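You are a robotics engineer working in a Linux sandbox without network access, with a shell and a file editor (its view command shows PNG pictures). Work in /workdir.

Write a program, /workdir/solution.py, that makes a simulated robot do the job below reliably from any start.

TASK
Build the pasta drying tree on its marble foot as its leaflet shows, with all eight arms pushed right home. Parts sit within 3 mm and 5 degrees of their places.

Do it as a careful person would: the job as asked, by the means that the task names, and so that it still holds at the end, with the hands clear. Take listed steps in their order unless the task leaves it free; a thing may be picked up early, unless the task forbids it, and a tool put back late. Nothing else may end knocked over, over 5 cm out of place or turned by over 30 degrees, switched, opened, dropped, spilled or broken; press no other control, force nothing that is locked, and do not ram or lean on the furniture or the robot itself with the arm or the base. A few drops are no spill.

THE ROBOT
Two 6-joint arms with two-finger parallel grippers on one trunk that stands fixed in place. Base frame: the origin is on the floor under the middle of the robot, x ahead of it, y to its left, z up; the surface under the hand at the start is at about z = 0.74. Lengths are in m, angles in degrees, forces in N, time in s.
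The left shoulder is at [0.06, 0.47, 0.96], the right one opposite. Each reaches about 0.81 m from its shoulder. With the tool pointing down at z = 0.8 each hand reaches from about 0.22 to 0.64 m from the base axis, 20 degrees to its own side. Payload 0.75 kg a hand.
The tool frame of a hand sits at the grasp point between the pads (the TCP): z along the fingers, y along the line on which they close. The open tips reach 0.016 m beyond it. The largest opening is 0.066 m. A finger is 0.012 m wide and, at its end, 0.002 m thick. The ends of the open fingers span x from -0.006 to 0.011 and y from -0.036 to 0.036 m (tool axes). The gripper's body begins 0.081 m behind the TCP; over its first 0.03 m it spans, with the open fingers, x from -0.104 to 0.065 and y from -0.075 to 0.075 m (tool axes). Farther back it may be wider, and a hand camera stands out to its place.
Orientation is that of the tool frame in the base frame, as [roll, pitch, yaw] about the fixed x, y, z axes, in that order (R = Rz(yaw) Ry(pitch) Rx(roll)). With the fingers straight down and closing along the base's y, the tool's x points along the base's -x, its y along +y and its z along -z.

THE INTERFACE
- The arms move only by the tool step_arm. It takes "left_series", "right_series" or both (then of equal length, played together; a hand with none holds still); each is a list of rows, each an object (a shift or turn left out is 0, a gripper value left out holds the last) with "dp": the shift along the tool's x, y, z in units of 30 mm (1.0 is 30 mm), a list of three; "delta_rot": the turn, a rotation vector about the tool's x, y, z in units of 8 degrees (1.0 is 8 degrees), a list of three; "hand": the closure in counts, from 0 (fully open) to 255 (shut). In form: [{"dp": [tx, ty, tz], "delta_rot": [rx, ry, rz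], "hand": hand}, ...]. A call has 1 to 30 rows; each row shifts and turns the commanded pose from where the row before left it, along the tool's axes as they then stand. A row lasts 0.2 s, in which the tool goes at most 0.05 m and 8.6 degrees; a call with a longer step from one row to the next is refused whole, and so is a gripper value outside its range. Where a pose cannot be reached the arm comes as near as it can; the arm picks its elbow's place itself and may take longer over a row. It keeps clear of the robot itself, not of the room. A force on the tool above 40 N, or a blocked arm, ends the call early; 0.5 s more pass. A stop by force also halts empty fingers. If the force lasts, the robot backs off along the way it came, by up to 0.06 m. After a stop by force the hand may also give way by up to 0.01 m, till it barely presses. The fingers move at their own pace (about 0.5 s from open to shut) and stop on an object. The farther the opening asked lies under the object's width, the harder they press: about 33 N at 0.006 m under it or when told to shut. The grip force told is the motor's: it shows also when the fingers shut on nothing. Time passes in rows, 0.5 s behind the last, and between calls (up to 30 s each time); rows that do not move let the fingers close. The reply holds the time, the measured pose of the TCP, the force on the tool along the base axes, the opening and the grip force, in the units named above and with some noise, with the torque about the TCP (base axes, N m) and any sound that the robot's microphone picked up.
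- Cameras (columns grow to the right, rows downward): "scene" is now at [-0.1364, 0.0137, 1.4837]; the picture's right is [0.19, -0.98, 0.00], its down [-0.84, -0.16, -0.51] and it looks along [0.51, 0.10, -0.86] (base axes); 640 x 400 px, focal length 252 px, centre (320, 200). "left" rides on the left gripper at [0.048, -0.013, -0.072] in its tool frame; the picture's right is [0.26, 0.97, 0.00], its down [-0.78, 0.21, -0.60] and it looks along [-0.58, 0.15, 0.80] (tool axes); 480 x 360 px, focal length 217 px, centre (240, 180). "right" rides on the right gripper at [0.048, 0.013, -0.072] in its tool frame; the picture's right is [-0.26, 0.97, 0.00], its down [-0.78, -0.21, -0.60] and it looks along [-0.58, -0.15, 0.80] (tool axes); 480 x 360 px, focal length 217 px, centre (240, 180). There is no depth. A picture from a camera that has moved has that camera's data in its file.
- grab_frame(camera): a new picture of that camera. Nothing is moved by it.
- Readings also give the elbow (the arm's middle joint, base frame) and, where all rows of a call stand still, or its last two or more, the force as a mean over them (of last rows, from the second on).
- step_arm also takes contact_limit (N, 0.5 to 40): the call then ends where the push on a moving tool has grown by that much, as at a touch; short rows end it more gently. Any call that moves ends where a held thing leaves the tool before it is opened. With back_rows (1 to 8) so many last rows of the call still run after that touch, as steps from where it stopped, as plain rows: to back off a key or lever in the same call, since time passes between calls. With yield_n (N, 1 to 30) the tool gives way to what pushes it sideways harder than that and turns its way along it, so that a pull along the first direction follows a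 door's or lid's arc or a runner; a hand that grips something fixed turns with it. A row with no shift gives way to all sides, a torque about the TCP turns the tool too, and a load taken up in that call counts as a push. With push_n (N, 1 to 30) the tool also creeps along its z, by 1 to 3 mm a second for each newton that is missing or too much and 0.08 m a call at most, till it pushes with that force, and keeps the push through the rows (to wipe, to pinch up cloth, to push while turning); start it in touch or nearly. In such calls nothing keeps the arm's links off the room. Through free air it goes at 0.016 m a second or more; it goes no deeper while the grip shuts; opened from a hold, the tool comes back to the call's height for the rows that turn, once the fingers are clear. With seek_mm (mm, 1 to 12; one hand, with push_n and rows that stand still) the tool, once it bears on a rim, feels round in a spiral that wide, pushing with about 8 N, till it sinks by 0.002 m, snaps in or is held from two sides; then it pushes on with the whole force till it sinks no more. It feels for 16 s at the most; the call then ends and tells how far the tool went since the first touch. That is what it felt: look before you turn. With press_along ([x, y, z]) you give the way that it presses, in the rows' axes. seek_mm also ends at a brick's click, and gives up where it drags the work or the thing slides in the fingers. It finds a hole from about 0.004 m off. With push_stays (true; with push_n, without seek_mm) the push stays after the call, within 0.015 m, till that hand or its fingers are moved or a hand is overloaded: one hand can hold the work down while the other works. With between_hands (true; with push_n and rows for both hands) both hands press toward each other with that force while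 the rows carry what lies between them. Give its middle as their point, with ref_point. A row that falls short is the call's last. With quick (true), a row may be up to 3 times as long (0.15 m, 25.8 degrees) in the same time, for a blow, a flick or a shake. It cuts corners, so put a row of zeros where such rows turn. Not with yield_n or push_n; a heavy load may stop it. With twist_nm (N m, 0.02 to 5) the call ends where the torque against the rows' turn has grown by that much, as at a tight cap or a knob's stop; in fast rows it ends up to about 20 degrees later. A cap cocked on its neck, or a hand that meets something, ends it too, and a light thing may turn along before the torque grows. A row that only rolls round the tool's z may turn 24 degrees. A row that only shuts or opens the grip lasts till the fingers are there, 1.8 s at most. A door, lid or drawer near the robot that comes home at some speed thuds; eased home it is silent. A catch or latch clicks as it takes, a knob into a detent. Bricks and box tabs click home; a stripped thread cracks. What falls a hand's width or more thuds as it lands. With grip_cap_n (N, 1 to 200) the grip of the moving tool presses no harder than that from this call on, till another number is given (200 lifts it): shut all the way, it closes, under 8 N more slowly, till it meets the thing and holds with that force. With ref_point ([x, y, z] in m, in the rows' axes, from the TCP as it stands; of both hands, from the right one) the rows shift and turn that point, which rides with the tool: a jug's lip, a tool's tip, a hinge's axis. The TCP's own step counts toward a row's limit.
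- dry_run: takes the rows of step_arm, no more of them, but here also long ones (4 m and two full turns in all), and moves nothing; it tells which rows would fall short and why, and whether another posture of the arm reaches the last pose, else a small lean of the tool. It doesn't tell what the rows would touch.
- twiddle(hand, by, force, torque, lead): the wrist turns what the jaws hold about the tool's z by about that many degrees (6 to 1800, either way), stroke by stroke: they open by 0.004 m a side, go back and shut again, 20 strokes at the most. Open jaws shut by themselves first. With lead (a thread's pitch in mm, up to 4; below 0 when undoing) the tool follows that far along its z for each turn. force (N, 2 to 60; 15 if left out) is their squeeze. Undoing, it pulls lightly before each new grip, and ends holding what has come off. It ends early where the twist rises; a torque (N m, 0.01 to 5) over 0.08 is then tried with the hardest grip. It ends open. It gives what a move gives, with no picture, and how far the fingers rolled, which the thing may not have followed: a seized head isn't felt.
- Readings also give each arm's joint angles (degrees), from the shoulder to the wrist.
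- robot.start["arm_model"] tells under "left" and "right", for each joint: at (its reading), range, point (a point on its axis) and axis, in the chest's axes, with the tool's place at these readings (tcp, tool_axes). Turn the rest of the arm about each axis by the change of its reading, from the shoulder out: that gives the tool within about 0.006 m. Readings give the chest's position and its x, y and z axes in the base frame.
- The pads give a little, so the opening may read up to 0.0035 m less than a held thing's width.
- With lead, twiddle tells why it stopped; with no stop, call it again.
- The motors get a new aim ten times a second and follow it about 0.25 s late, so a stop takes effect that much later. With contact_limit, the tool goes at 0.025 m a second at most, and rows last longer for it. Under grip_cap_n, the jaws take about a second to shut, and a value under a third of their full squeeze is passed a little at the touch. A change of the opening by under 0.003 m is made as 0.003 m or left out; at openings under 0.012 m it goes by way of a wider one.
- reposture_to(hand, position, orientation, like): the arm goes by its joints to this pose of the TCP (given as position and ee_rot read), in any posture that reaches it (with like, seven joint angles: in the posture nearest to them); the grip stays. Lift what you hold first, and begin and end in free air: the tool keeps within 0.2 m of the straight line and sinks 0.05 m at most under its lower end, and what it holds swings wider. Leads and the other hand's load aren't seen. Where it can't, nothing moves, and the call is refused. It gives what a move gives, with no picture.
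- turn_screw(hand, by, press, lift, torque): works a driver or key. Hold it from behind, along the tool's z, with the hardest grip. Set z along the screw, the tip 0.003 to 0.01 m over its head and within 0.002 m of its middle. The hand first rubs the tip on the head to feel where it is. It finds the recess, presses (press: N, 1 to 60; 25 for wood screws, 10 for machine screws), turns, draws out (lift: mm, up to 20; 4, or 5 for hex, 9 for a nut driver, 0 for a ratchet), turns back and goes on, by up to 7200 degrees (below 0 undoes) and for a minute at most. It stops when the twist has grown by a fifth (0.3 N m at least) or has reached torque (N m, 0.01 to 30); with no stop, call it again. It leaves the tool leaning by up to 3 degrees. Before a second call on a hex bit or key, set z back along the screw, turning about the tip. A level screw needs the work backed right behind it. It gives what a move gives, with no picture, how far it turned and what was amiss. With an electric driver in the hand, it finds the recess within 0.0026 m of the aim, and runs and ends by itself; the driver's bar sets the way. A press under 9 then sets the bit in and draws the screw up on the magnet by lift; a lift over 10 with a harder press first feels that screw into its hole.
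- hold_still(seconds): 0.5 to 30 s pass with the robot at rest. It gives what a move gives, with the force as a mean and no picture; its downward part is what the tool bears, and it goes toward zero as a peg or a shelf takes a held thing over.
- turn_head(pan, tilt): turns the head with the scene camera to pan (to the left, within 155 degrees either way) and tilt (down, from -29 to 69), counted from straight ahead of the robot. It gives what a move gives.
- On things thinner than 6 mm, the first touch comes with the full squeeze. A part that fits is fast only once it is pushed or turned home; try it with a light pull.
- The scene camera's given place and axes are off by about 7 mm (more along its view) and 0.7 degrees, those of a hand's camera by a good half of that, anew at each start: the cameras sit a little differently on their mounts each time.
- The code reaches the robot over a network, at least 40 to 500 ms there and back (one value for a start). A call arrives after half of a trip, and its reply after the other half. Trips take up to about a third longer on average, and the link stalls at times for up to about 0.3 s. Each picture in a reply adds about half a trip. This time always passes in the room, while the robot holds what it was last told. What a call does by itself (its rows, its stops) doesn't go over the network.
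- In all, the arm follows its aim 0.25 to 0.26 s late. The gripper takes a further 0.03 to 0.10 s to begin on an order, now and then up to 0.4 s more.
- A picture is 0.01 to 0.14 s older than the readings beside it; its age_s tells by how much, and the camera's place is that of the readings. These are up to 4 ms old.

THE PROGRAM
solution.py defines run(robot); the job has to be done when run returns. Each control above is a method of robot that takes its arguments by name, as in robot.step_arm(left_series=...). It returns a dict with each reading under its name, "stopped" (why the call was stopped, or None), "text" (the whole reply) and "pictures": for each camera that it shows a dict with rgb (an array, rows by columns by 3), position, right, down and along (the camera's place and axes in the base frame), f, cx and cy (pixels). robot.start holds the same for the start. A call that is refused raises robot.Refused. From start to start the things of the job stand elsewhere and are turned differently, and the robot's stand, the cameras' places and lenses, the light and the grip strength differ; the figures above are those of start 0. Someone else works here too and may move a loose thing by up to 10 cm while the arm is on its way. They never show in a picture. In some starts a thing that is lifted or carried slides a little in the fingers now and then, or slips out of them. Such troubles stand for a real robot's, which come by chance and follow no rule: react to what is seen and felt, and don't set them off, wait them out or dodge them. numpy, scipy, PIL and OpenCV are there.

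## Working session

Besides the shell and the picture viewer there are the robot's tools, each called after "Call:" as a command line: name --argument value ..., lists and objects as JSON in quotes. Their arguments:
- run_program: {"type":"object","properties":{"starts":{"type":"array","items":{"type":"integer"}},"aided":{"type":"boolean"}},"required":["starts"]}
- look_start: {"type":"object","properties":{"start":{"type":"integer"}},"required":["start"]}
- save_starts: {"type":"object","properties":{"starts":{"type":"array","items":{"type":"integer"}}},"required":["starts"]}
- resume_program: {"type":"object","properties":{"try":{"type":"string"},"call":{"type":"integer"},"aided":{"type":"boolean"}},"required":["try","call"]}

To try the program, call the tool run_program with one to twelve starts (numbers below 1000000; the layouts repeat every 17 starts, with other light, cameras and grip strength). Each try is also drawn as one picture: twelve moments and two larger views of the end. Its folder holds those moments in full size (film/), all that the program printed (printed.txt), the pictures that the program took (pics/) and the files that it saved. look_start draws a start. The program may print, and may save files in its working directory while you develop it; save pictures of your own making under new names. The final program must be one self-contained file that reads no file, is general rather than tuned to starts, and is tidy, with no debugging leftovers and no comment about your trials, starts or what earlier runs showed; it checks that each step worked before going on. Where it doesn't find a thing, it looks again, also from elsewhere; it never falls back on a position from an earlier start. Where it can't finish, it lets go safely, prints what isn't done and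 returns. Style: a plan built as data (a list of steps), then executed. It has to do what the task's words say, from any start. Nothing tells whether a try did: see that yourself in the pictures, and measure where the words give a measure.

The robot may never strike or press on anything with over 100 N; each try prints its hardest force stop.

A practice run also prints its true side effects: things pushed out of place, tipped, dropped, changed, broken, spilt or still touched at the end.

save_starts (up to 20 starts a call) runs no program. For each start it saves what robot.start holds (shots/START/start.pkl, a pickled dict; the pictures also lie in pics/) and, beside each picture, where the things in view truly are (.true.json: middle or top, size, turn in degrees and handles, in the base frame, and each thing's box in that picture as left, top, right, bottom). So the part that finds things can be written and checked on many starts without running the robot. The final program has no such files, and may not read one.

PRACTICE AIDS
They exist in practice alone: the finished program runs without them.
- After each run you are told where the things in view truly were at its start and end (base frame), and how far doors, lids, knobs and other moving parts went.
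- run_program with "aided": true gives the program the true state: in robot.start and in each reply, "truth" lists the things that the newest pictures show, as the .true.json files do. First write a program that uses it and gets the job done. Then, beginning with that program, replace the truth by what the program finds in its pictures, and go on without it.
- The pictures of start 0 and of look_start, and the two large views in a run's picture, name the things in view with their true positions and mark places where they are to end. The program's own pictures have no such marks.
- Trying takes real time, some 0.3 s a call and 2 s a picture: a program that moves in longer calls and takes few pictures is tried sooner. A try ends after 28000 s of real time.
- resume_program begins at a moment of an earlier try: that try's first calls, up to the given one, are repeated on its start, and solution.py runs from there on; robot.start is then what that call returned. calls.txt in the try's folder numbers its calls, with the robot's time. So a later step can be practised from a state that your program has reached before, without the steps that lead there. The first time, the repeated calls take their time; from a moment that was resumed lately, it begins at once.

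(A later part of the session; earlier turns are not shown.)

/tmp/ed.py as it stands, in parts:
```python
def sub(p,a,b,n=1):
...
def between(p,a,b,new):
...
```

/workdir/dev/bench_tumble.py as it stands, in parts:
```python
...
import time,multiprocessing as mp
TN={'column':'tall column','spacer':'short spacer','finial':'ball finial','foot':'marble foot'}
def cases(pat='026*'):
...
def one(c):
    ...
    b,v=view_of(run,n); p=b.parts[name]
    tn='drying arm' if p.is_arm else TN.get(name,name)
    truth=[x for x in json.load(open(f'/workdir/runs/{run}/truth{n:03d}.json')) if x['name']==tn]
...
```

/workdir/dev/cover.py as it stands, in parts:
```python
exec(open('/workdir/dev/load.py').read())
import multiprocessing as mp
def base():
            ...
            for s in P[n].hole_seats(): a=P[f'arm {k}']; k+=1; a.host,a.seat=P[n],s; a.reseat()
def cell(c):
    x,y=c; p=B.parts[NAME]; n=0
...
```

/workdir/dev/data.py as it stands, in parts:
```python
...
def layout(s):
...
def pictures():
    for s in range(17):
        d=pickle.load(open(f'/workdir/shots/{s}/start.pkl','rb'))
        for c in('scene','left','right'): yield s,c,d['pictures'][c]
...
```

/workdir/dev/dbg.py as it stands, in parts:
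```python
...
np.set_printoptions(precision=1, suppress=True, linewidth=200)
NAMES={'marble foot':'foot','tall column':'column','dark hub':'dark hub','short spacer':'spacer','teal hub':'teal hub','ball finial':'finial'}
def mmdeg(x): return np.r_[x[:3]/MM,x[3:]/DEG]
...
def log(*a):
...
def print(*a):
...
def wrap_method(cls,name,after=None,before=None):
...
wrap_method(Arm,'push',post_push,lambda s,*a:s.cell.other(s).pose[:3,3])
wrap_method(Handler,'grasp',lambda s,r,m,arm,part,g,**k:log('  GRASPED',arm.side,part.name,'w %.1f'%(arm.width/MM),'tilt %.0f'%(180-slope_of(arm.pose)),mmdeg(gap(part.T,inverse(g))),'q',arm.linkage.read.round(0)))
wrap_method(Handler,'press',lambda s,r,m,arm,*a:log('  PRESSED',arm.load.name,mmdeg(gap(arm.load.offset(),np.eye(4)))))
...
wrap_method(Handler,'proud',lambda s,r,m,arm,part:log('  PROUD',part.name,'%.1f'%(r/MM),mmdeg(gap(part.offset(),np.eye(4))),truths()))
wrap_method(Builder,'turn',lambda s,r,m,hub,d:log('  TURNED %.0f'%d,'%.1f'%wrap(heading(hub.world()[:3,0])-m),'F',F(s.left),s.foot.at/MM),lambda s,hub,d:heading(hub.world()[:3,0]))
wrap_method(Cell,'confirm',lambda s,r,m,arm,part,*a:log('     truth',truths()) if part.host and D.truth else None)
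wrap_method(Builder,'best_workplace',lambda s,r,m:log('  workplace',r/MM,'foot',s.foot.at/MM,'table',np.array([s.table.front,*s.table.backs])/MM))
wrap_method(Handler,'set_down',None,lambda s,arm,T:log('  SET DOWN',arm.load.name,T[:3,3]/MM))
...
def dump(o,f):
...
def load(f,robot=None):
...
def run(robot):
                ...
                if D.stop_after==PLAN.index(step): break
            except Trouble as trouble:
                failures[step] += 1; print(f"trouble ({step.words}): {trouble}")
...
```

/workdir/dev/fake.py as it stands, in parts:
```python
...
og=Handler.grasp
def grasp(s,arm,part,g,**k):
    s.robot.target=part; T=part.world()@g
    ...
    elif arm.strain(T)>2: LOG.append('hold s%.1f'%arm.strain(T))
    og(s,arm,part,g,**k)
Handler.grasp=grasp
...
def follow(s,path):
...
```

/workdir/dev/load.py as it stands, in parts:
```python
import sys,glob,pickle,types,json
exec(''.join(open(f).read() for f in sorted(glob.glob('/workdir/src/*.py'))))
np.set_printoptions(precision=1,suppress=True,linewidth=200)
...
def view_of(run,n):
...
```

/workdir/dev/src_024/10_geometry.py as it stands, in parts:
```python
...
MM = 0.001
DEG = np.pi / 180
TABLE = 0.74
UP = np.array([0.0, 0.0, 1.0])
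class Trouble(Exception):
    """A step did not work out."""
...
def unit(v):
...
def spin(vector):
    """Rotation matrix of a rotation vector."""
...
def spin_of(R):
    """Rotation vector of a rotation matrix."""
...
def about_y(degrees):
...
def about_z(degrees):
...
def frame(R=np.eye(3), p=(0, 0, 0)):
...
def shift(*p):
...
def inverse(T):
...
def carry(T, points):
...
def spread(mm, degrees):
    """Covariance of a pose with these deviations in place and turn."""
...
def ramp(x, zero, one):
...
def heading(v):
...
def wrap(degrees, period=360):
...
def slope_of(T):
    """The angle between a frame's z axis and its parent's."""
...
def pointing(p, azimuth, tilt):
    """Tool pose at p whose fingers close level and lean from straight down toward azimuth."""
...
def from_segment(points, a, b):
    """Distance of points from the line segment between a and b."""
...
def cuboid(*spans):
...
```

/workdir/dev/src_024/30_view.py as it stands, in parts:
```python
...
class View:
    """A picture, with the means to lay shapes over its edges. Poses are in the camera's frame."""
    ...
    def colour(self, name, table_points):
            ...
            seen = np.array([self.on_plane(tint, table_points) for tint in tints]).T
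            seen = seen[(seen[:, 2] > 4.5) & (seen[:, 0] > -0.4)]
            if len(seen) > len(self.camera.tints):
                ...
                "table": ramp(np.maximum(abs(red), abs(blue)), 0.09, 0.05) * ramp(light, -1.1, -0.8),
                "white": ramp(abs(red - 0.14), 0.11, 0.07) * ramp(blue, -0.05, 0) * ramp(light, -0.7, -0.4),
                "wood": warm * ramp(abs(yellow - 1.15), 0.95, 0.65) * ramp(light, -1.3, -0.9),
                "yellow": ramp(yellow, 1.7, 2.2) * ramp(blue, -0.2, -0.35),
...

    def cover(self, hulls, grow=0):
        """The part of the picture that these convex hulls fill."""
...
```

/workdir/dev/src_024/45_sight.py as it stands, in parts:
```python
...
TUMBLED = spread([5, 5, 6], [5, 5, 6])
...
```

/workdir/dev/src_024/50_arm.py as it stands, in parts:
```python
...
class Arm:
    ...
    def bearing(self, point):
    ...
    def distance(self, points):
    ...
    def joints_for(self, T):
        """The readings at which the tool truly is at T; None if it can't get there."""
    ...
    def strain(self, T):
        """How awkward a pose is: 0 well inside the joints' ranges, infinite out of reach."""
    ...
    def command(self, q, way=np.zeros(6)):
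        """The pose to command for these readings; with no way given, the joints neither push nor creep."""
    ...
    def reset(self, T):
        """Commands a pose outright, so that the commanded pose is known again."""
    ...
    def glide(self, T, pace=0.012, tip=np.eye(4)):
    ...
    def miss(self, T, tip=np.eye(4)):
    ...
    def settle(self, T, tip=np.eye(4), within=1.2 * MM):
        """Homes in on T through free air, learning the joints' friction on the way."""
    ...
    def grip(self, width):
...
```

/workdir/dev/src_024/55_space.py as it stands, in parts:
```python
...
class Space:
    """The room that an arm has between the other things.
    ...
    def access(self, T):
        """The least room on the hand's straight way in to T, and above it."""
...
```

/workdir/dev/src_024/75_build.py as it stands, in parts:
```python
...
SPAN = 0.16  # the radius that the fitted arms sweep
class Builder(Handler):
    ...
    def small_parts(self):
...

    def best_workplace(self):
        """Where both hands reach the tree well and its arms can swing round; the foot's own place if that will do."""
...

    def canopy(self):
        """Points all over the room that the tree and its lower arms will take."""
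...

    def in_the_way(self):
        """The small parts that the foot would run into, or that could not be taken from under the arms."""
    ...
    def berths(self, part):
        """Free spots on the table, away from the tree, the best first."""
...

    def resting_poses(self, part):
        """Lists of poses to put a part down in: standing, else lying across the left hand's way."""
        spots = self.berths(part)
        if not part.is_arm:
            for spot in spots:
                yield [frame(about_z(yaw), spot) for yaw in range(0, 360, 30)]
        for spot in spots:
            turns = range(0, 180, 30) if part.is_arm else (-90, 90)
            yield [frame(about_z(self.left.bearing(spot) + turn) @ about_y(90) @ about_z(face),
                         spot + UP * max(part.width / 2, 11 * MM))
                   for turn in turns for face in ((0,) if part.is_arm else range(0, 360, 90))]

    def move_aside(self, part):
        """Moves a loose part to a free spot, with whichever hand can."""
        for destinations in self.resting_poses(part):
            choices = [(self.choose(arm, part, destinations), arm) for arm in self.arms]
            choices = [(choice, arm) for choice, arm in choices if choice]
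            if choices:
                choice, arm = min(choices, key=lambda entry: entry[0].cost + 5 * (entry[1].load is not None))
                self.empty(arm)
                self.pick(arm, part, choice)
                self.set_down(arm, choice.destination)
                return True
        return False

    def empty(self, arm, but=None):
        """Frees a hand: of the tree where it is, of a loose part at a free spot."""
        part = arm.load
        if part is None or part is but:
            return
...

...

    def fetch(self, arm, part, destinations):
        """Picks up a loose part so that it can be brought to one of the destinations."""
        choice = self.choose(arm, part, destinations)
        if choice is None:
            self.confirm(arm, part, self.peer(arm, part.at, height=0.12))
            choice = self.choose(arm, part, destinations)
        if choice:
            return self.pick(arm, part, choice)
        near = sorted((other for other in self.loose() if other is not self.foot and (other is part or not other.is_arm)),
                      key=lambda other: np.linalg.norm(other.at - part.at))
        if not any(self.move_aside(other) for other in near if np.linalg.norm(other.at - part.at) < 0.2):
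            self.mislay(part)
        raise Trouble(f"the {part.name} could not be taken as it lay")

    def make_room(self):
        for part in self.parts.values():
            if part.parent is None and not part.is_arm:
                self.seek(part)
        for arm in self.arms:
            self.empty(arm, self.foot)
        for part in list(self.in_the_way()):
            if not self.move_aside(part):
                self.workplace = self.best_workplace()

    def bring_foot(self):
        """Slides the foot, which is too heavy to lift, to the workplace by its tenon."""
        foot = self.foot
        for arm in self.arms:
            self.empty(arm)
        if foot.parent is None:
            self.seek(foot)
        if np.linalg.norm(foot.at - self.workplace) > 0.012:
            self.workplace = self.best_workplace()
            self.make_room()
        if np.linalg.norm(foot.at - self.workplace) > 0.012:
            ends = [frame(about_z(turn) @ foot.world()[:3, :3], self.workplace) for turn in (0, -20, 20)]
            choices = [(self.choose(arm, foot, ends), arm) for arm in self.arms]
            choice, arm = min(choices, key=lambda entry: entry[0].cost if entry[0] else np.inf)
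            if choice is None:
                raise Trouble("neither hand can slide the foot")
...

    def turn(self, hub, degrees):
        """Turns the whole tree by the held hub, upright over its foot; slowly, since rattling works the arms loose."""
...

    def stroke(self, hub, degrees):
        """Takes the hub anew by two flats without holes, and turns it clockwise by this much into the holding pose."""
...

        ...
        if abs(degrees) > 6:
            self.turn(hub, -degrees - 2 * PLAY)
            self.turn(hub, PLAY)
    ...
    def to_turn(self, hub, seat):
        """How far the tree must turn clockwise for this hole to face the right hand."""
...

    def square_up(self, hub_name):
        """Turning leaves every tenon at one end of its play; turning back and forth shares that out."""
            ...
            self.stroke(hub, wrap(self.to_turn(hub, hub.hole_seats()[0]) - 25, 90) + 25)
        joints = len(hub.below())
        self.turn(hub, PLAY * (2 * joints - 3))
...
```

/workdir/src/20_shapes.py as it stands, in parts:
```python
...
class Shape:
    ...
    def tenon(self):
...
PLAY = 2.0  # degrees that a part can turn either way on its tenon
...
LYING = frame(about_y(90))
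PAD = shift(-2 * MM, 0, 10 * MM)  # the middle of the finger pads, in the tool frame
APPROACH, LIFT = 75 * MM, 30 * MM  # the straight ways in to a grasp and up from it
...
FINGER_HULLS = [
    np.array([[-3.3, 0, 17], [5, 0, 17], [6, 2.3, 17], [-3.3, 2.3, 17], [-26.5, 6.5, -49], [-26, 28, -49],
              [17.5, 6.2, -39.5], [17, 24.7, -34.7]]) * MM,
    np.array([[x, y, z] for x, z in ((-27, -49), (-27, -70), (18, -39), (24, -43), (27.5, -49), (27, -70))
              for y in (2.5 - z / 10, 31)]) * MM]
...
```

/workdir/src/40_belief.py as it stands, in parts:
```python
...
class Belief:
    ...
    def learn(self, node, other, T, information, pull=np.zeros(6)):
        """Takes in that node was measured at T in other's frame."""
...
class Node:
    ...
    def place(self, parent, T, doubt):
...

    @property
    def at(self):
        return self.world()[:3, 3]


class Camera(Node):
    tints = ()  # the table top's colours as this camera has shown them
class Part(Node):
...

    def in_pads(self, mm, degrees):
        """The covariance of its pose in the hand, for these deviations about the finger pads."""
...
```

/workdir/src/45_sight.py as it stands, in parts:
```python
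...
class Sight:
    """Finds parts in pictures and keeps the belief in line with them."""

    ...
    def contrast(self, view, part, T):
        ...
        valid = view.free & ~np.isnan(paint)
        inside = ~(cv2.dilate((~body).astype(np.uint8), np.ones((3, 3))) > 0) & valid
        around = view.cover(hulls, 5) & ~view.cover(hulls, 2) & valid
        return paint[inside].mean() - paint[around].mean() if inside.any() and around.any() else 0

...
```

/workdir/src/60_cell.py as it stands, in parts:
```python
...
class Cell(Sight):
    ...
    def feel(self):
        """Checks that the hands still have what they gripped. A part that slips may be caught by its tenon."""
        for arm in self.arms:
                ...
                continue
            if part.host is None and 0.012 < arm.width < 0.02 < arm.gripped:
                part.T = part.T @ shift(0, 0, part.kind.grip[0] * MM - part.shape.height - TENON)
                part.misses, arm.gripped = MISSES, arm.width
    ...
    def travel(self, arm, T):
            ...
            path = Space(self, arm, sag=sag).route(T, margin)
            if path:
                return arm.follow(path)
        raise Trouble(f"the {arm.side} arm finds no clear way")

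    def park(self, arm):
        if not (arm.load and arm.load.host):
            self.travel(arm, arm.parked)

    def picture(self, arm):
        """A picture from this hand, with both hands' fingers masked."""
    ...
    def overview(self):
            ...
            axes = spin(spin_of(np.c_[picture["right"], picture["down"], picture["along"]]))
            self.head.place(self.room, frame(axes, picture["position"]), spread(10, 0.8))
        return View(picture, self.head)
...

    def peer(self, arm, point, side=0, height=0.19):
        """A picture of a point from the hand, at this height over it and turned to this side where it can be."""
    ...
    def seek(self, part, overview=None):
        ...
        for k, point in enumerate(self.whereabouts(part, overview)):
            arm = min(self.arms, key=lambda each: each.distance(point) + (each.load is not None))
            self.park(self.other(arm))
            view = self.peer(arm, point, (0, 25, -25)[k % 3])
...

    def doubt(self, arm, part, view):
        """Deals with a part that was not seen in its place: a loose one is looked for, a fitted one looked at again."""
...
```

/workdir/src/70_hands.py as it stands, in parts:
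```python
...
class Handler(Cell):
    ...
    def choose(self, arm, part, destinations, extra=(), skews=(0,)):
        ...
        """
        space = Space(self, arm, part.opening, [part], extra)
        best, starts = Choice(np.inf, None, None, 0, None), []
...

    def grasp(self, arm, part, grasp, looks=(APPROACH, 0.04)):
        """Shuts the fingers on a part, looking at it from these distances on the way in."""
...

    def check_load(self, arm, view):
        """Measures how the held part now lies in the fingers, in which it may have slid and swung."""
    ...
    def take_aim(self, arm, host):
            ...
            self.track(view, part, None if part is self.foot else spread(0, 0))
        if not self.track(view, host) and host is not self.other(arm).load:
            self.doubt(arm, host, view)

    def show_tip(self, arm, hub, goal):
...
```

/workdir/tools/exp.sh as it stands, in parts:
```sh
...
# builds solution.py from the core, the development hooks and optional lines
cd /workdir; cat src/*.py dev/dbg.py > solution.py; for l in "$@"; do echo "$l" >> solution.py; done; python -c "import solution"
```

```bash
cd /workdir; J=/tmp/bash_jobs.1000/adbddef52f05; cat $J/rc 2>/dev/null; tail -12 $J/stdout; tail -4 $J/stderr; pgrep -fa cover.py; diff <(cat dev/src_024/*.py) <(cat src/*.py) | grep -c '^[<>]'; grep -n "skew" src/*.py | cut -c1-120
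```

```text
0.36 |                     .             |
[ 280.  650.  655.  425. -435.] [ 486.4 -288.3  740. ]
0.68 | 6 6 6 6 6 6 6 6 6 6 6 6 6 6 6 6 6 |
0.64 | 6 6         6 6 6 6 6 6 6 6       |
0.60 |                     6 6           |
0.56 |                     6 6           |
0.52 |                   . . .           |
0.48 |                 . . . . .         |
0.44 |                 . . . . .         |
0.40 |                 . . . . .         |
0.36 |                     .             |
[ 280.  650.  655.  425. -435.] [ 486.4 -288.3  740. ]

real	1m21.419s
user	2m24.782s
sys	0m0.117s
193
src/70_hands.py:5:Choice = namedtuple("Choice", "cost twin grasp skew destination")
src/70_hands.py:16:    def choose(self, arm, part, destinations, extra=(), skews=(0,)):
src/70_hands.py:19:        A skew grasp, with the fingers not square to the part, is only good for moving it aside.
src/70_hands.py:23:        for (roll, twin), (drawback, grasp), skew in product(part.twins(), part.grasps(), skews):
src/70_hands.py:24:            T = swivel(part.world() @ twin @ grasp, skew)
src/70_hands.py:27:            starts.append(Choice(roll + drawback + blind + abs(skew) / 4 + arm.strain(T), twin, grasp
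src/70_hands.py:28:        for cost, twin, grasp, skew, T in sorted(starts, key=lambda choice: choice.cost):
src/70_hands.py:37:                    best = min(best, Choice(total, twin, grasp, skew, there), key=lambda choice: choi
```

```bash
cd /workdir && kill -- -$(cat /tmp/bash_jobs.1000/adbddef52f05/pid); cat > /tmp/d1.py <<'E'
import sys; sys.argv=sys.argv[:1]
exec(open('/workdir/dev/cover.py').read().split("def cell")[0])
import time
b=base(); p=b.parts['arm 8']; a=b.right
for z in (0.745,0.75,0.761):
  for yaw in (30,90,150):
    p.put(b.room,frame(about_z(yaw),[0.42,-0.1,z])@LYING,spread(1,1),TUMBLED)
    t=time.time(); c=b.choose(a,p,[p.world()])
    if c:
        T=p.world()@c.twin@c.grasp; print(z,yaw,'cost %.1f'%c.cost,'tilt %.0f'%(180-slope_of(T)),'pad',(T@PAD)[:3,3]/MM,'%.1fs'%(time.time()-t))
    else: print(z,yaw,None,'%.1fs'%(time.time()-t))
for tilt in (0,10,15,25,35,45):
    T=pointing([0,0,0],0,tilt)@inverse(PAD)
    print(tilt,[round(carry(T,h)[:,2].min()/MM,1) for h in (FINGER_HULLS[0],cuboid((-6,11),(0,2),(16,)))])
E
python /tmp/d1.py
```

```text
0.745 30 None 0.5s
0.745 90 cost 18.1 tilt 15 pad [ 420. -121.  752.] 0.5s
0.745 150 cost 15.8 tilt 15 pad [401.8 -89.5 752. ] 0.5s
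0.75 30 None 0.4s
0.75 90 cost 10.8 tilt 15 pad [ 420. -121.  754.] 0.3s
0.75 150 cost 8.5 tilt 15 pad [401.8 -89.5 754. ] 0.3s
0.761 30 None 0.4s
0.761 90 cost 6.5 tilt 15 pad [ 420. -121.  761.] 0.1s
0.761 150 cost 2.2 tilt 35 pad [407.9 -93.  761. ] 0.0s
0 [np.float64(-7.0), np.float64(-6.0)]
10 [np.float64(-8.3), np.float64(-8.2)]
15 [np.float64(-8.8), np.float64(-9.2)]
25 [np.float64(-9.7), np.float64(-10.9)]
35 [np.float64(-10.3), np.float64(-12.4)]
45 [np.float64(-10.6), np.float64(-13.4)]
```

```bash
cd /workdir && cat > /tmp/d1.py <<'E'
import sys; sys.argv=sys.argv[:1]
exec(open('/workdir/dev/cover.py').read().split("def cell")[0])
b=base(); p=b.parts['arm 8']; a=b.right
p.put(b.room,frame(about_z(30),[0.42,-0.1,0.761])@LYING,spread(1,1),TUMBLED)
sp=Space(b,a,p.opening,[p])
for k in (0,5):
  tw=p.twins()[k][1]
  for d,g in p.grasps()[:12:3]:
    T=p.world()@tw@g; q=a.joints_for(T); print(k,'%.0f'%(180-slope_of(T)),q,a.strain(T),'%.1f'%(sp.access(T)/MM),Linkage.solve(inverse(a.shoulder)@T))
E
python /tmp/d1.py
```

```text
0 15 [  44.1   64.2   39.8    3.7   90.5 -166.4] inf -inf [  43.9   63.1   42.1    3.6   89.4 -166.6]
0 25 None inf -inf None
0 35 None inf -inf None
0 45 None inf -inf None
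5 15 [48.5 37.1 94.7 -8.3 34.3 24.7] 0.13207765802518862 35.5 [48.2 36.6 95.7 -8.4 33.7 24.6]
5 25 [ 50.   34.5 103.5 -24.7  20.1  41.5] 2.2611069094333502 30.2 [ 49.7  34.  104.4 -25.2  19.6  41.9]
5 35 [ 51.5  33.7 110.8 -78.7  12.4  96.4] inf 25.9 [ 51.3  33.3 111.7 -81.3  12.2  98.8]
5 45 [  53.1   34.9  116.4 -129.8   21.2  148.6] 5.75114759869271 22.7 [  52.9   34.6  117.2 -131.3   21.5  150. ]
```

```bash
cd /workdir && python - <<'E'
import sys; sys.path.insert(0,'tools')
from ed import *
# grasping
sub('src/70_hands.py','space = Space(self, arm, part.opening, [part], extra)','space = Space(self, arm, part.opening, [] if any(skews) else [part], extra)')
between('src/70_hands.py','    def grasp(self, arm, part, grasp,','    def check_load(','''    def grasp(self, arm, part, grasp, skew=0, looks=(APPROACH, 0.04)):
        """Shuts the fingers on a part, looking at it from these distances on the way in."""
        def goal(back):
            return swivel(part.world() @ grasp, skew) @ shift(0, 0, -back)

        self.park(self.other(arm))
        arm.grip(part.opening)
        self.travel(arm, goal(looks[0]))
        for back in (*looks[1:], 0.027):
            self.confirm(arm, part)
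            arm.settle(goal(back), within=1.2 * MM if back < 0.03 else 4 * MM)
        on_bare_top = part.is_arm and part.at[2] < TABLE + 0.011
        arm.glide(shift(UP * -2.5 * MM * on_bare_top) @ goal(0), 0.007)
        arm.grip(0)
        excess = (arm.width - part.width) / MM
        if not -5 < excess < 3.5 + abs(skew) / 2:
            arm.grip(part.opening)
            arm.glide(arm.pose @ shift(0, 0, -APPROACH))
            raise Trouble(f"the {arm.side} hand missed the {part.name}")
        square = excess < 3.5
        if square and skew:
            part.T = goal(0) @ inverse(grasp)
        part.hand_over(arm.tool)
        part.blur(part.in_pads([1, 2, 1], [3, 1.5, 3]))
        if square:
            between_pads = np.diag(np.array([0, 2.5 / MM, 0, 1 / DEG, 0, 1 / DEG]) ** 2)
            self.belief.learn(part, arm.tool, inverse(grasp), between_pads)
        arm.load, arm.gripped, part.slack = part, arm.width, spread(0, 0)

    def pick(self, arm, part, choice):
        part.T = part.T @ choice.twin
        self.grasp(arm, part, choice.grasp, choice.skew)
        part.origin = part.world()
        arm.glide(shift(UP * LIFT) @ arm.pose, 0.007)

''')
sub('src/70_hands.py','''host is not self.other(arm).load:
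''','''host is not self.other(arm).load:
            arm.load.misses += 2
''')
sub('src/60_cell.py','''            if path:
                return arm.follow(path)
        raise Trouble(f"the {arm.side} arm finds no clear way")
''','''            if path:
                break
        else:
            raise Trouble(f"the {arm.side} arm finds no clear way")
        arm.follow(path)
        if arm.miss(T) > 0.03:
            arm.reset(arm.command(arm.linkage.read))
            raise Trouble(f"the {arm.side} arm was held up on its way")
''')
sub('src/60_cell.py','''            if part.host is None and 0.012 < arm.width < 0.02 < arm.gripped:
''','''            if part.host is None and abs(arm.width - part.width) < 4 * MM:
                arm.gripped = arm.width
            elif part.host is None and 0.012 < arm.width < 0.02 < arm.gripped:
''')
sub('src/60_cell.py','''        """Checks that the hands still have what they gripped. A part that slips may be caught by its tenon."""''','''        """Checks that the hands still have what they gripped. A part may swing square, or be caught by its tenon."""''')
# building
between('src/75_build.py','    def best_workplace(self):','    def canopy(','''    def best_workplace(self, shunned=()):
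        """Where both hands reach the tree well and its arms can swing round; the foot's own place if that will do."""
        spots = np.vstack([self.foot.at, self.table.spots(0.01, 0.09)])
        rack = from_segment(spots, *carry(self.table.rack, [[0, -0.125, 0], [0, 0.125, 0]]))
        faults = np.array([self.left.distance(spots) - 0.6, self.right.distance(spots) - 0.71, 0.21 - rack,
                           spots[:, 0] + SPAN + 0.02 - min(self.table.backs), 0.085 - self.table.inset(spots)])
        drag = np.linalg.norm(spots - self.foot.at, axis=1)
        crowd = sum(ramp(np.linalg.norm(spots - part.at, axis=1), 0.2, 0.12) for part in self.small_parts())
        crowd += sum(12 * ramp(np.linalg.norm(spots - part.at, axis=1), 0.25, 0.05) for part in shunned)
        return spots[(20 * faults.clip(0).sum(0) + drag + 0.1 * (drag > 0) + 0.08 * crowd).argmin()]

''')
between('src/75_build.py','    def resting_poses(self, part):','    def empty(','''    def resting_poses(self, part):
        """Lists of poses to put a part down in: standing, else lying across the left hand's way, else as it is."""
        spots, yaws, R = self.berths(part), range(0, 360, 30), part.world()[:3, :3]
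        if not part.is_arm:
            for spot in spots:
                yield [frame(about_z(yaw), spot) for yaw in yaws]
        for spot in spots:
            lying = product(yaws, (0,)) if part.is_arm else product((-90, 90), range(0, 360, 90))
            yield [frame(about_z(self.left.bearing(spot) + turn) @ about_y(90) @ about_z(face),
                         spot + UP * max(part.width / 2, 8 * MM)) for turn, face in lying]
        for spot in spots:
            yield [frame(about_z(yaw) @ R, spot - UP * (part.skin @ R[2]).min()) for yaw in yaws]

    def move_aside(self, part):
        """Moves a loose part to a free spot, with whichever hand can."""
        for skews, destinations in product(((0,), (-15, 15, -30, 30, 45)), self.resting_poses(part)):
            choices = [(self.choose(arm, part, destinations, skews=skews), arm) for arm in self.arms]
            choices = [(choice, arm) for choice, arm in choices if choice]
            if choices:
                choice, arm = min(choices, key=lambda entry: entry[0].cost + 5 * (entry[1].load is not None))
                if arm.load:
                    self.empty(arm)
                    return self.move_aside(part)
                self.pick(arm, part, choice)
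                self.set_down(arm, choice.destination)
                return True
        return False

''')
between('src/75_build.py','    def fetch(self, arm, part, destinations):','    def make_room(','''    def fetch(self, arm, part, destinations):
        """Picks up a loose part so that it can be brought to one of the destinations, or makes that easier."""
        for side in (40, -40) if part.askew else ():
            self.inspect(part, side)
        choice = self.choose(arm, part, destinations)
        if choice is None and not part.askew:
            self.inspect(part, 0)
            choice = self.choose(arm, part, destinations)
        if choice:
            return self.pick(arm, part, choice)
        near = sorted((other for other in self.loose() if other is not self.foot and (other is part or not other.is_arm)),
                      key=lambda other: np.linalg.norm(other.at - part.at))
        moved = any(self.move_aside(other) for other in near if np.linalg.norm(other.at - part.at) < 0.2)
        if not (moved or self.make_way(part)):
            self.mislay(part)
        raise Trouble(f"the {part.name} could not be taken as it lay")

    def make_way(self, part):
        """Walks the tree away from a part that it screens from both hands. Dragged straight, it would tip."""
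        hubs = [hub for hub in self.known() if hub.kind.first_hole is not None and hub.home]
        if not hubs or np.linalg.norm(part.at - self.foot.at) > 0.25:
            return False
        hub = hubs[-1]
        for arm in self.arms:
            self.empty(arm)
        self.workplace = self.best_workplace([part])
        for other in list(self.in_the_way()):
            if other is not part:
                self.move_aside(other)
        self.hold(hub)
        for _ in range(3):
            if np.linalg.norm(self.foot.at - self.workplace) > 0.01:
                self.turn(hub, 60, 0.03)
                self.turn(hub, -60, 0.03)
        self.turn(hub, PLAY)
        self.square_up(hub.name)
        return True

''')
between('src/75_build.py','    def turn(self, hub, degrees):','    def stroke(','''    def turn(self, hub, degrees, stride=0.0):
        """Turns the whole tree by the held hub, upright over its foot, and shifts it by up to stride toward the
        workplace; slowly, since rattling works the arms loose."""
        foot, below = self.foot, hub.below()
        way = self.workplace - foot.at
        drift = unit(way) * min(np.linalg.norm(way), stride)
        at = foot.at + drift + UP * (sum(part.shape.height for part in below) - 1.5 * MM)
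        try:
            self.left.glide(frame(about_z(heading(hub.world()[:3, 0]) + degrees), at), 0.004, hub.T)
        finally:
            if hub.parent is self.left.tool and abs(degrees) > 6:
                hub.blur(hub.axial(0, 4))
                for part in below[1:]:
                    part.reseat()
                foot.T = foot.T @ frame(about_z(heading(hub.offset()[:3, 0])))
                foot.blur(spread([4 + stride / MM / 2] * 2 + [0], [0, 0, 5]))
                hub.rejoin()

''')
sub('src/75_build.py','self.turn(hub, -degrees - 2 * PLAY)','self.turn(hub, -degrees - 2 * PLAY, 5 * MM * (abs(degrees) > 26))')
between('src/75_build.py','    def square_up(self, hub_name):','        joints = len(','''    def hold(self, hub):
        """Takes the hub into the holding pose, by way of a clockwise turn."""
        self.park(self.right)
        if self.left.load is not hub:
            self.stroke(hub, wrap(self.to_turn(hub, hub.hole_seats()[0]) - 55, 90) + 55)

    def square_up(self, hub_name):
        """Turning leaves every tenon at one end of its play; turning back and forth shares that out."""
        hub = self.parts[hub_name]
        self.hold(hub)
''')
sub('src/60_cell.py','''    def doubt(self, arm, part, view):''','''    def inspect(self, part, side):
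        """Measures a loose part from near, with the hand that is best placed for it."""
        arm = self.handiest(part.at)
        self.park(self.other(arm))
        view = self.peer(arm, part.at, side, 0.14)
        if view and self.shown(view, part) > 0.5:
            self.confirm(arm, part, view)

    def doubt(self, arm, part, view):''')
sub('src/60_cell.py','''            arm = min(self.arms, key=lambda each: each.distance(point) + (each.load is not None))
''','''            arm = self.handiest(point)
''')
sub('src/60_cell.py','''    def peer(self, arm, point''','''    def handiest(self, point):
        return min(self.arms, key=lambda arm: arm.distance(point) + (arm.load is not None))

    def peer(self, arm, point''')
sub('src/40_belief.py','''    def in_pads(self''','''    @property
    def askew(self):
        """Whether it lies loose other than as it was laid out."""
        return self.slack[2, 2] > MM ** 2

    def in_pads(self''')
sub('src/80_plan.py','''        except Trouble as trouble:''','''        except Exception as trouble:  # whatever stops a step, the hands must not be left holding something''')
sub('src/75_build.py','''                except Trouble as trouble:''','''                except (Trouble, self.robot.Refused) as trouble:''')
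sub('dev/dbg.py',"lambda s,r,m,arm,part,g,**k:log('  GRASPED',arm.side,part.name,","lambda s,r,m,arm,part,g,*a,**k:log('  GRASPED',arm.side,part.name,a,")
sub('dev/dbg.py',"lambda s,r,m,hub,d:log('  TURNED","lambda s,r,m,hub,d,*a:log('  TURNED")
sub('dev/dbg.py',"lambda s,hub,d:heading","lambda s,hub,d,*a:heading")
sub('dev/dbg.py',"wrap_method(Builder,'best_workplace',lambda s,r,m:","wrap_method(Builder,'best_workplace',lambda s,r,m,*a:")
sub('dev/fake.py',"def grasp(s,arm,part,g,**k):","def grasp(s,arm,part,g,*a,**k):")
sub('dev/fake.py',"og(s,arm,part,g,**k)","og(s,arm,part,g,*a,**k)")
E
cat > /tmp/c65.py <<'E'
exec(open('/workdir/dev/load.py').read())
for n in range(6,19):
    b,v=view_of('026_start65',n)
    if v.camera is b.head: continue
    v.camera.tints=()
    for p in b.parts.values(): p.lose(); p.T=np.eye(4)
    truth={t['name']:t for t in json.load(open(f'/workdir/runs/026_start65/truth{n:03d}.json'))}
    out=[]
    for name in ('foot','column','dark hub','spacer','teal hub','finial'):
        p=b.parts[name]; cs=[]
        oc=b.contrast; b.contrast=lambda *a:(cs.append(oc(*a)),cs[-1])[1]
        ok=b.find(v,p); del b.contrast
        out.append('%s:%s%s'%(name,(p.at[:2]/MM).round().astype(int) if ok else '-',np.round(cs,2).tolist() if cs else ''))
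    print(n,'L' if v.camera is b.left.camera else 'R',' '.join(out))
E
python /tmp/c65.py; python - <<'E'
import sys; sys.path.insert(0,'/workdir/tools')
from ed import *
sub('src/30_view.py','seen = seen[(seen[:, 2] > 4.5) & (seen[:, 0] > -0.4)]','seen = seen[(seen[:, 2] > 4.5) & (seen[:, 2] < np.log(260)) & (seen[:, 0] > -0.4)]')
E
echo; python /tmp/c65.py
```

```text
6 L foot:[543  54][0.699999988079071] column:- dark hub:- spacer:[586 260][0.7599999904632568] teal hub:- finial:-
7 L foot:- column:- dark hub:[576 356][0.8700000047683716] spacer:-[0.36000001430511475] teal hub:- finial:[373 295][0.9200000166893005]
8 L foot:- column:- dark hub:[576 353][0.8899999856948853] spacer:- teal hub:[477 195][0.9700000286102295] finial:[375 297][0.8700000047683716]
9 L foot:- column:- dark hub:- spacer:- teal hub:[477 197][0.6200000047683716] finial:[371 300][0.7400000095367432]
10 L foot:- column:- dark hub:[576 353][0.9700000286102295] spacer:-[0.6499999761581421] teal hub:- finial:[370 299][0.9200000166893005]
11 L foot:- column:- dark hub:[576 355][0.7200000286102295] spacer:- teal hub:- finial:-
12 L foot:- column:- dark hub:- spacer:- teal hub:[476 198][0.6100000143051147] finial:[369 299][0.8199999928474426]
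13 L foot:- column:- dark hub:- spacer:- teal hub:- finial:-
14 L foot:- column:- dark hub:- spacer:- teal hub:[477 197][0.5600000023841858] finial:-
15 L foot:- column:- dark hub:- spacer:- teal hub:- finial:-
16 R foot:[531  62][0.8600000143051147] column:- dark hub:- spacer:- teal hub:- finial:-
17 R foot:- column:- dark hub:- spacer:- teal hub:- finial:-
18 R foot:- column:- dark hub:- spacer:- teal hub:- finial:-

6 L foot:- column:- dark hub:- spacer:[589 257][0.8299999833106995] teal hub:- finial:-
7 L foot:- column:-[0.5099999904632568] dark hub:[575 355][0.8700000047683716] spacer:[592 260][0.75] teal hub:- finial:[369 294][0.8199999928474426]
8 L foot:- column:-[0.4399999976158142] dark hub:[575 352][0.8899999856948853] spacer:-[0.6899999976158142] teal hub:[477 195][0.7200000286102295] finial:-
9 L foot:- column:-[0.6200000047683716] dark hub:- spacer:[591 260][0.7900000214576721] teal hub:[476 197][0.8199999928474426] finial:[370 299][0.800000011920929]
10 L foot:- column:- dark hub:[576 353][0.9700000286102295] spacer:[592 258][0.8299999833106995] teal hub:- finial:[369 299][0.8299999833106995]
11 L foot:- column:- dark hub:[576 355][0.9300000071525574] spacer:-[0.5899999737739563] teal hub:- finial:-
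12 L foot:- column:-[0.6100000143051147] dark hub:[577 355][0.6600000262260437] spacer:- teal hub:[477 197][0.5299999713897705] finial:[370 299][0.8799999952316284]
13 L foot:- column:- dark hub:[577 353][0.5899999737739563] spacer:-[0.6299999952316284] teal hub:- finial:-
14 L foot:- column:- dark hub:- spacer:- teal hub:[478 198][0.6000000238418579] finial:-
15 L foot:- column:- dark hub:- spacer:- teal hub:- finial:-
16 R foot:[531  62][0.8600000143051147] column:- dark hub:- spacer:- teal hub:- finial:-
17 R foot:- column:- dark hub:- spacer:- teal hub:- finial:-
18 R foot:- column:- dark hub:- spacer:- teal hub:- finial:-
```

```bash
cd /workdir && python - <<'E'
import sys; sys.path.insert(0,'/workdir/tools')
from ed import *
sub('src/30_view.py','''                "white": ramp(abs(red - 0.14), 0.11, 0.07) * ramp(blue, -0.05, 0) * ramp(light, -0.7, -0.4),
''','''                "white": np.maximum(ramp(abs(red - 0.14), 0.11, 0.07) * ramp(blue, -0.05, 0) * ramp(light, -0.7, -0.4),
                                    self.rgb.min(2) > 245),
''')
sub('src/45_sight.py','''        inside = ~(cv2.dilate((~body).astype(np.uint8), np.ones((3, 3))) > 0) & valid
''','''        inside = ~(cv2.dilate((~body).astype(np.uint8), np.ones((3, 3))) > 0) & valid
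        inside &= (view.rgb[..., 1] < 245) | (paint > 0.5)  # glare hides the colour
''')
E
sed -i 's/np.round(cs,2).tolist()/[round(float(c),2) for c in cs]/' /tmp/c65.py; python /tmp/c65.py
cat > dev/bench_find.py <<'E'
# upright find on the saved start pictures
import sys,glob
SRC=sys.argv[1]
exec(open('/workdir/dev/load.py').read().replace('/workdir/src/',SRC))
import multiprocessing as mp
sys.path.insert(0,'/workdir/dev')
from data import layout
TN={'column':'tall column','spacer':'short spacer','finial':'ball finial','foot':'marble foot'}
class R: Refused=Exception
def one(s):
    r=R(); r.start=pickle.load(open(f'/workdir/shots/{s}/start.pkl','rb')); b=Cell(r); out=[]
    r.grab_frame=lambda camera:r.start
    p=r.start['pictures']['scene']; b.head.place(b.room,frame(spin(spin_of(np.c_[p['right'],p['down'],p['along']])),p['position']),spread(10,0.8))
    try: b.table=Table(View(p,b.head))
    except Trouble: return [(s,'table','none')]
    out.append((s,'T',[b.table.front,*b.table.backs,b.table.left,b.table.right]))
    L=layout(s)
    for arm in b.arms:
        b.calibrate(arm); v=b.picture(arm)
        for name in ('foot','column','dark hub','spacer','teal hub','finial'):
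            q=b.parts[name]; t=[x for x in L if x['name']==TN.get(name,name)]
            if b.find(v,q): out.append((s,name,'ok' if t and np.linalg.norm(q.at[:2]-t[0]['centre'][:2])<0.035 else 'wrong')); q.lose(); q.T=np.eye(4)
        b.find_arms(v); ds=np.array([x['centre'] for x in L if x['name']=='drying arm'])
        for q in b.known():
            out.append((s,'arm','ok' if len(ds) and np.linalg.norm(ds-q.at,axis=1).min()<0.03 else 'wrong')); q.lose()
    return out
cv2.setNumThreads(1)
with mp.Pool(2) as P: O=sum(P.map(one,[65,*range(17),*range(100,199)],1),[])
pickle.dump(O,open('/tmp/find_%s.pkl'%SRC.strip('/').split('/')[-1],'wb'))
print(sorted(Counter(o[1:] for o in O if o[1]!='T').items()),[o for o in O if o[2] in('wrong','none')])
E
export OMP_NUM_THREADS=1 OPENBLAS_NUM_THREADS=1; time python dev/bench_find.py /workdir/dev/src_024/; time python dev/bench_find.py /workdir/src/
```

```text
6 L foot:- column:- dark hub:- spacer:[589 257][0.99] teal hub:- finial:-
7 L foot:- column:[462 290][0.94] dark hub:[577 355][0.87] spacer:[595 260][0.97] teal hub:- finial:[372 294][0.96]
8 L foot:- column:[459 291][0.97] dark hub:[575 353][0.89] spacer:[591 258][0.98] teal hub:[475 196][0.93] finial:-
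9 L foot:- column:[459 293][0.94] dark hub:- spacer:[591 259][0.98] teal hub:[476 197][0.94] finial:[369 299][0.99]
10 L foot:- column:- dark hub:[576 353][0.97] spacer:[592 258][0.98] teal hub:- finial:[369 299][0.96]
11 L foot:- column:- dark hub:[576 355][0.93] spacer:[592 261][0.98] teal hub:- finial:-
12 L foot:- column:[460 293][0.92] dark hub:[577 354][0.69] spacer:- teal hub:[477 196][0.93] finial:[369 298][0.96]
13 L foot:- column:- dark hub:[577 353][0.59] spacer:[593 257][0.98] teal hub:- finial:-
14 L foot:- column:- dark hub:- spacer:- teal hub:[478 198][0.95] finial:-
15 L foot:- column:- dark hub:- spacer:- teal hub:- finial:-
16 R foot:[532  60][0.91] column:- dark hub:- spacer:- teal hub:- finial:-
17 R foot:- column:- dark hub:- spacer:- teal hub:- finial:-
18 R foot:- column:- dark hub:- spacer:- teal hub:- finial:-
[(('arm', 'ok'), 550), (('arm', 'wrong'), 31), (('column', 'ok'), 31), (('dark hub', 'ok'), 34), (('finial', 'ok'), 32), (('foot', 'ok'), 52), (('foot', 'wrong'), 1), (('spacer', 'ok'), 37), (('teal hub', 'ok'), 64)] [(1, 'arm', 'wrong'), (11, 'arm', 'wrong'), (11, 'arm', 'wrong'), (15, 'arm', 'wrong'), (100, 'arm', 'wrong'), (100, 'arm', 'wrong'), (117, 'arm', 'wrong'), (117, 'arm', 'wrong'), (130, 'foot', 'wrong'), (134, 'arm', 'wrong'), (134, 'arm', 'wrong'), (147, 'arm', 'wrong'), (147, 'arm', 'wrong'), (147, 'arm', 'wrong'), (147, 'arm', 'wrong'), (147, 'arm', 'wrong'), (147, 'arm', 'wrong'), (151, 'arm', 'wrong'), (151, 'arm', 'wrong'), (151, 'arm', 'wrong'), (151, 'arm', 'wrong'), (158, 'arm', 'wrong'), (164, 'arm', 'wrong'), (164, 'arm', 'wrong'), (164, 'arm', 'wrong'), (175, 'arm', 'wrong'), (185, 'arm', 'wrong'), (185, 'arm', 'wrong'), (185, 'arm', 'wrong'), (198, 'arm', 'wrong'), (198, 'arm', 'wrong'), (198, 'arm', 'wrong')]
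[(('arm', 'ok'), 541), (('arm', 'wrong'), 35), (('column', 'ok'), 27), (('dark hub', 'ok'), 33), (('finial', 'ok'), 32), (('foot', 'ok'), 50), (('foot', 'wrong'), 1), (('spacer', 'ok'), 37), (('teal hub', 'ok'), 64)] [(1, 'arm', 'wrong'), (11, 'arm', 'wrong'), (11, 'arm', 'wrong'), (15, 'arm', 'wrong'), (100, 'arm', 'wrong'), (100, 'arm', 'wrong'), (117, 'arm', 'wrong'), (117, 'arm', 'wrong'), (130, 'foot', 'wrong'), (130, 'arm', 'wrong'), (130, 'arm', 'wrong'), (130, 'arm', 'wrong'), (130, 'arm', 'wrong'), (130, 'arm', 'wrong'), (134, 'arm', 'wrong'), (134, 'arm', 'wrong'), (147, 'arm', 'wrong'), (147, 'arm', 'wrong'), (147, 'arm', 'wrong'), (147, 'arm', 'wrong'), (147, 'arm', 'wrong'), (147, 'arm', 'wrong'), (151, 'arm', 'wrong'), (151, 'arm', 'wrong'), (151, 'arm', 'wrong'), (151, 'arm', 'wrong'), (158, 'arm', 'wrong'), (164, 'arm', 'wrong'), (164, 'arm', 'wrong'), (164, 'arm', 'wrong'), (185, 'arm', 'wrong'), (185, 'arm', 'wrong'), (185, 'arm', 'wrong'), (198, 'arm', 'wrong'), (198, 'arm', 'wrong'), (198, 'arm', 'wrong')]
real	4m6.596s
user	8m1.778s
sys	0m3.602s

real	3m45.887s
user	7m19.127s
sys	0m3.694s
```

```bash
cd /workdir && python - <<'E'
import pickle,sys,numpy as np
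sys.path.insert(0,'dev')
from data import layout
from collections import Counter
a,b=[pickle.load(open(f'/tmp/find_{n}.pkl','rb')) for n in('src_024','src')]
A,B=[Counter(o for o in x if o[1] not in('T','arm')) for x in(a,b)]
print('lost',A-B,'gained',B-A)
print([(s,sum(t['name']=='drying arm' for t in layout(s))) for s in (1,11,15,100,117,130,147,158,185,198)])
ta,tb=[{o[0]:np.array(o[2]) for o in x if o[1]=='T'} for x in(a,b)]
print([(s,ta[s]-tb[s]) for s in ta if abs(ta[s]-tb[s]).max()>0.006])
for L in range(17):
    v=np.array([tb[s] for s in tb if s%17==L]); print(L,(np.median(v,0)*1e3).round(),(np.ptp(v,axis=0)*1e3).round())
E
```

```text
lost Counter({(7, 'foot', 'ok'): 1, (108, 'foot', 'ok'): 1, (126, 'column', 'ok'): 1, (143, 'column', 'ok'): 1, (181, 'column', 'ok'): 1, (181, 'dark hub', 'ok'): 1, (194, 'column', 'ok'): 1}) gained Counter()
[(1, 8), (11, 8), (15, 8), (100, 8), (117, 8), (130, 8), (147, 8), (158, 8), (185, 8), (198, 8)]
[]
0 [ 230.  600.  600.  470. -395.] [15. 25. 30. 25. 35.]
1 [ 280.  655.  650.  415. -435.] [15. 20. 15. 30. 25.]
2 [ 285.  660.  675.  525. -335.] [15. 25. 45. 30. 45.]
3 [ 225.  560.  550.  480. -385.] [35. 50. 55. 15. 25.]
4 [ 275.  650.  650.  415. -440.] [15. 35. 25. 45. 25.]
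5 [ 225.  605.  625.  430. -440.] [15. 35. 35. 35. 25.]
6 [ 230.  600.  595.  470. -385.] [35. 60. 55. 20. 30.]
7 [ 225.  555.  565.  370. -485.] [15. 25. 20. 25. 15.]
8 [ 220.  595.  600.  365. -500.] [10. 25. 20. 20. 15.]
9 [ 325.  657.  690.  325. -535.] [ 45. 157.  65.  20.  40.]
10 [ 380.  740.  760.  470. -390.] [20. 87. 30. 30. 35.]
11 [ 280.  650.  650.  425. -440.] [15. 31. 50. 35. 30.]
12 [ 220.  568.  612.  325. -535.] [ 35. 100.  55.  35.  20.]
13 [ 283.  655.  645.  528. -332.] [30. 55. 55. 20. 35.]
14 [ 325.  700.  700.  475. -385.] [20. 55. 30. 15. 10.]
15 [ 285.  650.  665.  380. -480.] [25. 34. 38. 25. 30.]
16 [ 230.  610.  610.  430. -440.] [10. 15. 15. 30. 30.]
```

```bash
cd /workdir && grep -h -m1 "workplace" runs/02[2-6]*/log.txt | sed 's/.*table//' | paste <(ls -d runs/02[2-6]* | while read d; do grep -q workplace $d/log.txt && echo $(( ${d##*start} % 17 )); done) - | sort -n | awk '{printf "%s%s", ($1==p?" ":"\n"$1), substr($0,index($0,"[")); p=$1}' | sed 's/  */ /g'; echo; cat > /tmp/w.py <<'E'
import sys; sys.argv=['x','/workdir/src/']
exec(open('/workdir/dev/bench_find.py').read().split('def one')[0])
ims=[]
for s in (100,147,130,126,143,194):
    r=R(); r.start=pickle.load(open(f'/workdir/shots/{s}/start.pkl','rb')); b=Cell(r); r.grab_frame=lambda camera:r.start
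    p=r.start['pictures']['scene']; b.head.place(b.room,frame(spin(spin_of(np.c_[p['right'],p['down'],p['along']])),p['position']),spread(10,0.8)); b.table=Table(View(p,b.head))
    if s in(100,147,130):
        b.calibrate(b.right); v=b.picture(b.right); b.find_arms(v); ds=np.array([x['centre'] for x in layout(s) if x['name']=='drying arm'])
        print(s,[((q.at-ds[np.linalg.norm(ds-q.at,axis=1).argmin()])[:2]/MM).round().tolist() for q in b.known()])
    else:
        b.calibrate(b.left); v=b.picture(b.left); q=b.parts['column']; t=[x for x in layout(s) if x['name']=='tall column'][0]
        print(s,t['centre'],[(P[0][:2,3]/MM).round().tolist() for P in b.candidates(v,q)])
        oc=b.convincing; b.convincing=lambda v,p,f:(print('   ',round(f.share,2),f.count,carry(v.camera.world(),f.T[:3,3])/MM),oc(v,p,f))[1]; b.find(v,q)
E
python /tmp/w.py
```

```text
 [235. 615. 610.] [235. 615. 620.] [240. 615. 620.]
1[280. 650. 655.] [280. 650. 660.] [285. 655. 655.]
2[275. 650. 675.] [280. 650. 670.] [280. 655. 680.] [285. 660. 675.]
3[215. 550. 540.] [220. 555. 545.] [220. 560. 550.]
4[270. 645. 645.] [270. 650. 645.] [275. 650. 650.] [280. 650. 655.]
5[230. 610. 620.] [235. 610. 625.]
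6[230. 605. 601.2] [230. 600. 600.] [230. 605. 570.] [230. 610. 600.]
7[215. 555. 560.] [220. 555. 560.] [220. 555. 565.]
8[220. 605. 600.] [225. 600. 595.] [225. 605. 605.] [230. 600. 600.] [230. 605. 600.]
9[325. 705. 705.] [330. 705. 700.] [330. 705. 705.]
10[380. 750. 755.] [385. 755. 755.] [385. 755. 755.] [385. 755. 755.]
11[280. 650. 650.] [280. 655. 645.]
12[230. 600. 625.] [230. 600. 625.]
13[275. 650. 630.] [275. 650. 635.]
14[325. 705. 705.] [330. 705. 710.]
15[280. 650. 664.5]
16[230. 600. 605.] [230. 600. 610.]
100 [[-16.0, 9.0], [-17.0, 17.0], [-16.0, 12.0], [-18.0, 20.0], [-20.0, 24.0], [-22.0, 27.0]]
147 [[9.0, -35.0], [9.0, -35.0], [9.0, -35.0], [10.0, -35.0], [9.0, -35.0], [10.0, -34.0]]
130 [[9.0, -32.0], [5.0, -28.0], [5.0, -29.0], [4.0, -29.0], [3.0, -28.0], [8.0, -31.0], [7.0, -30.0], [6.0, -30.0]]
126 [0.38, 0.242, 0.812] [[386.0, 240.0], [494.0, 84.0]]
    0.99 223 [390.9 252.1 743. ]
    0.38 281 [512.7  97.1 738.9]
143 [0.38, 0.242, 0.812] [[390.0, 244.0], [486.0, 80.0]]
    0.98 223 [392.4 252.5 741.9]
    0.34 322 [508.4  94.2 732.2]
194 [0.38, 0.242, 0.812] [[390.0, 244.0], [486.0, 80.0]]
    0.99 232 [392.1 251.1 743.5]
    0.32 316 [506.8  93.5 732. ]
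```

```bash
cd /workdir && export OMP_NUM_THREADS=1 OPENBLAS_NUM_THREADS=1; python dev/fake.py 0 15 | cut -c1-600; tools/exp.sh "MAXFAIL=20"
```

```text
0 8s calls 343 rows 3548 pics 121 foot [434.  22.] W [434.  22.] | l:teal hub t35 s0.7 | l:column t35 s1.1 | l:dark hub t35 s0.8 | r:arm 1 t25 s0.7 | r:arm 2 t35 s1.0 | l:spacer t35 s0.7 | l:teal hub t35 s0.9 | l:finial t35 s0.6
15 13s calls 371 rows 3889 pics 128 foot [479. -98.] W [380. -30.] | l:teal hub t35 s0.4 | l:spacer t55 sinf | 
   !! trouble (bring the foot within reach): the left arm can't reach a pose
 | r:foot t25 s0.2 | l:column t35 s0.5 | l:dark hub t25 s0.7 | r:arm 1 t25 s0.7 | l:spacer t35 s0.6 | l:teal hub t35 s0.6 | r:arm 8 t25 s1.1 | l:finial t35 s0.8
```

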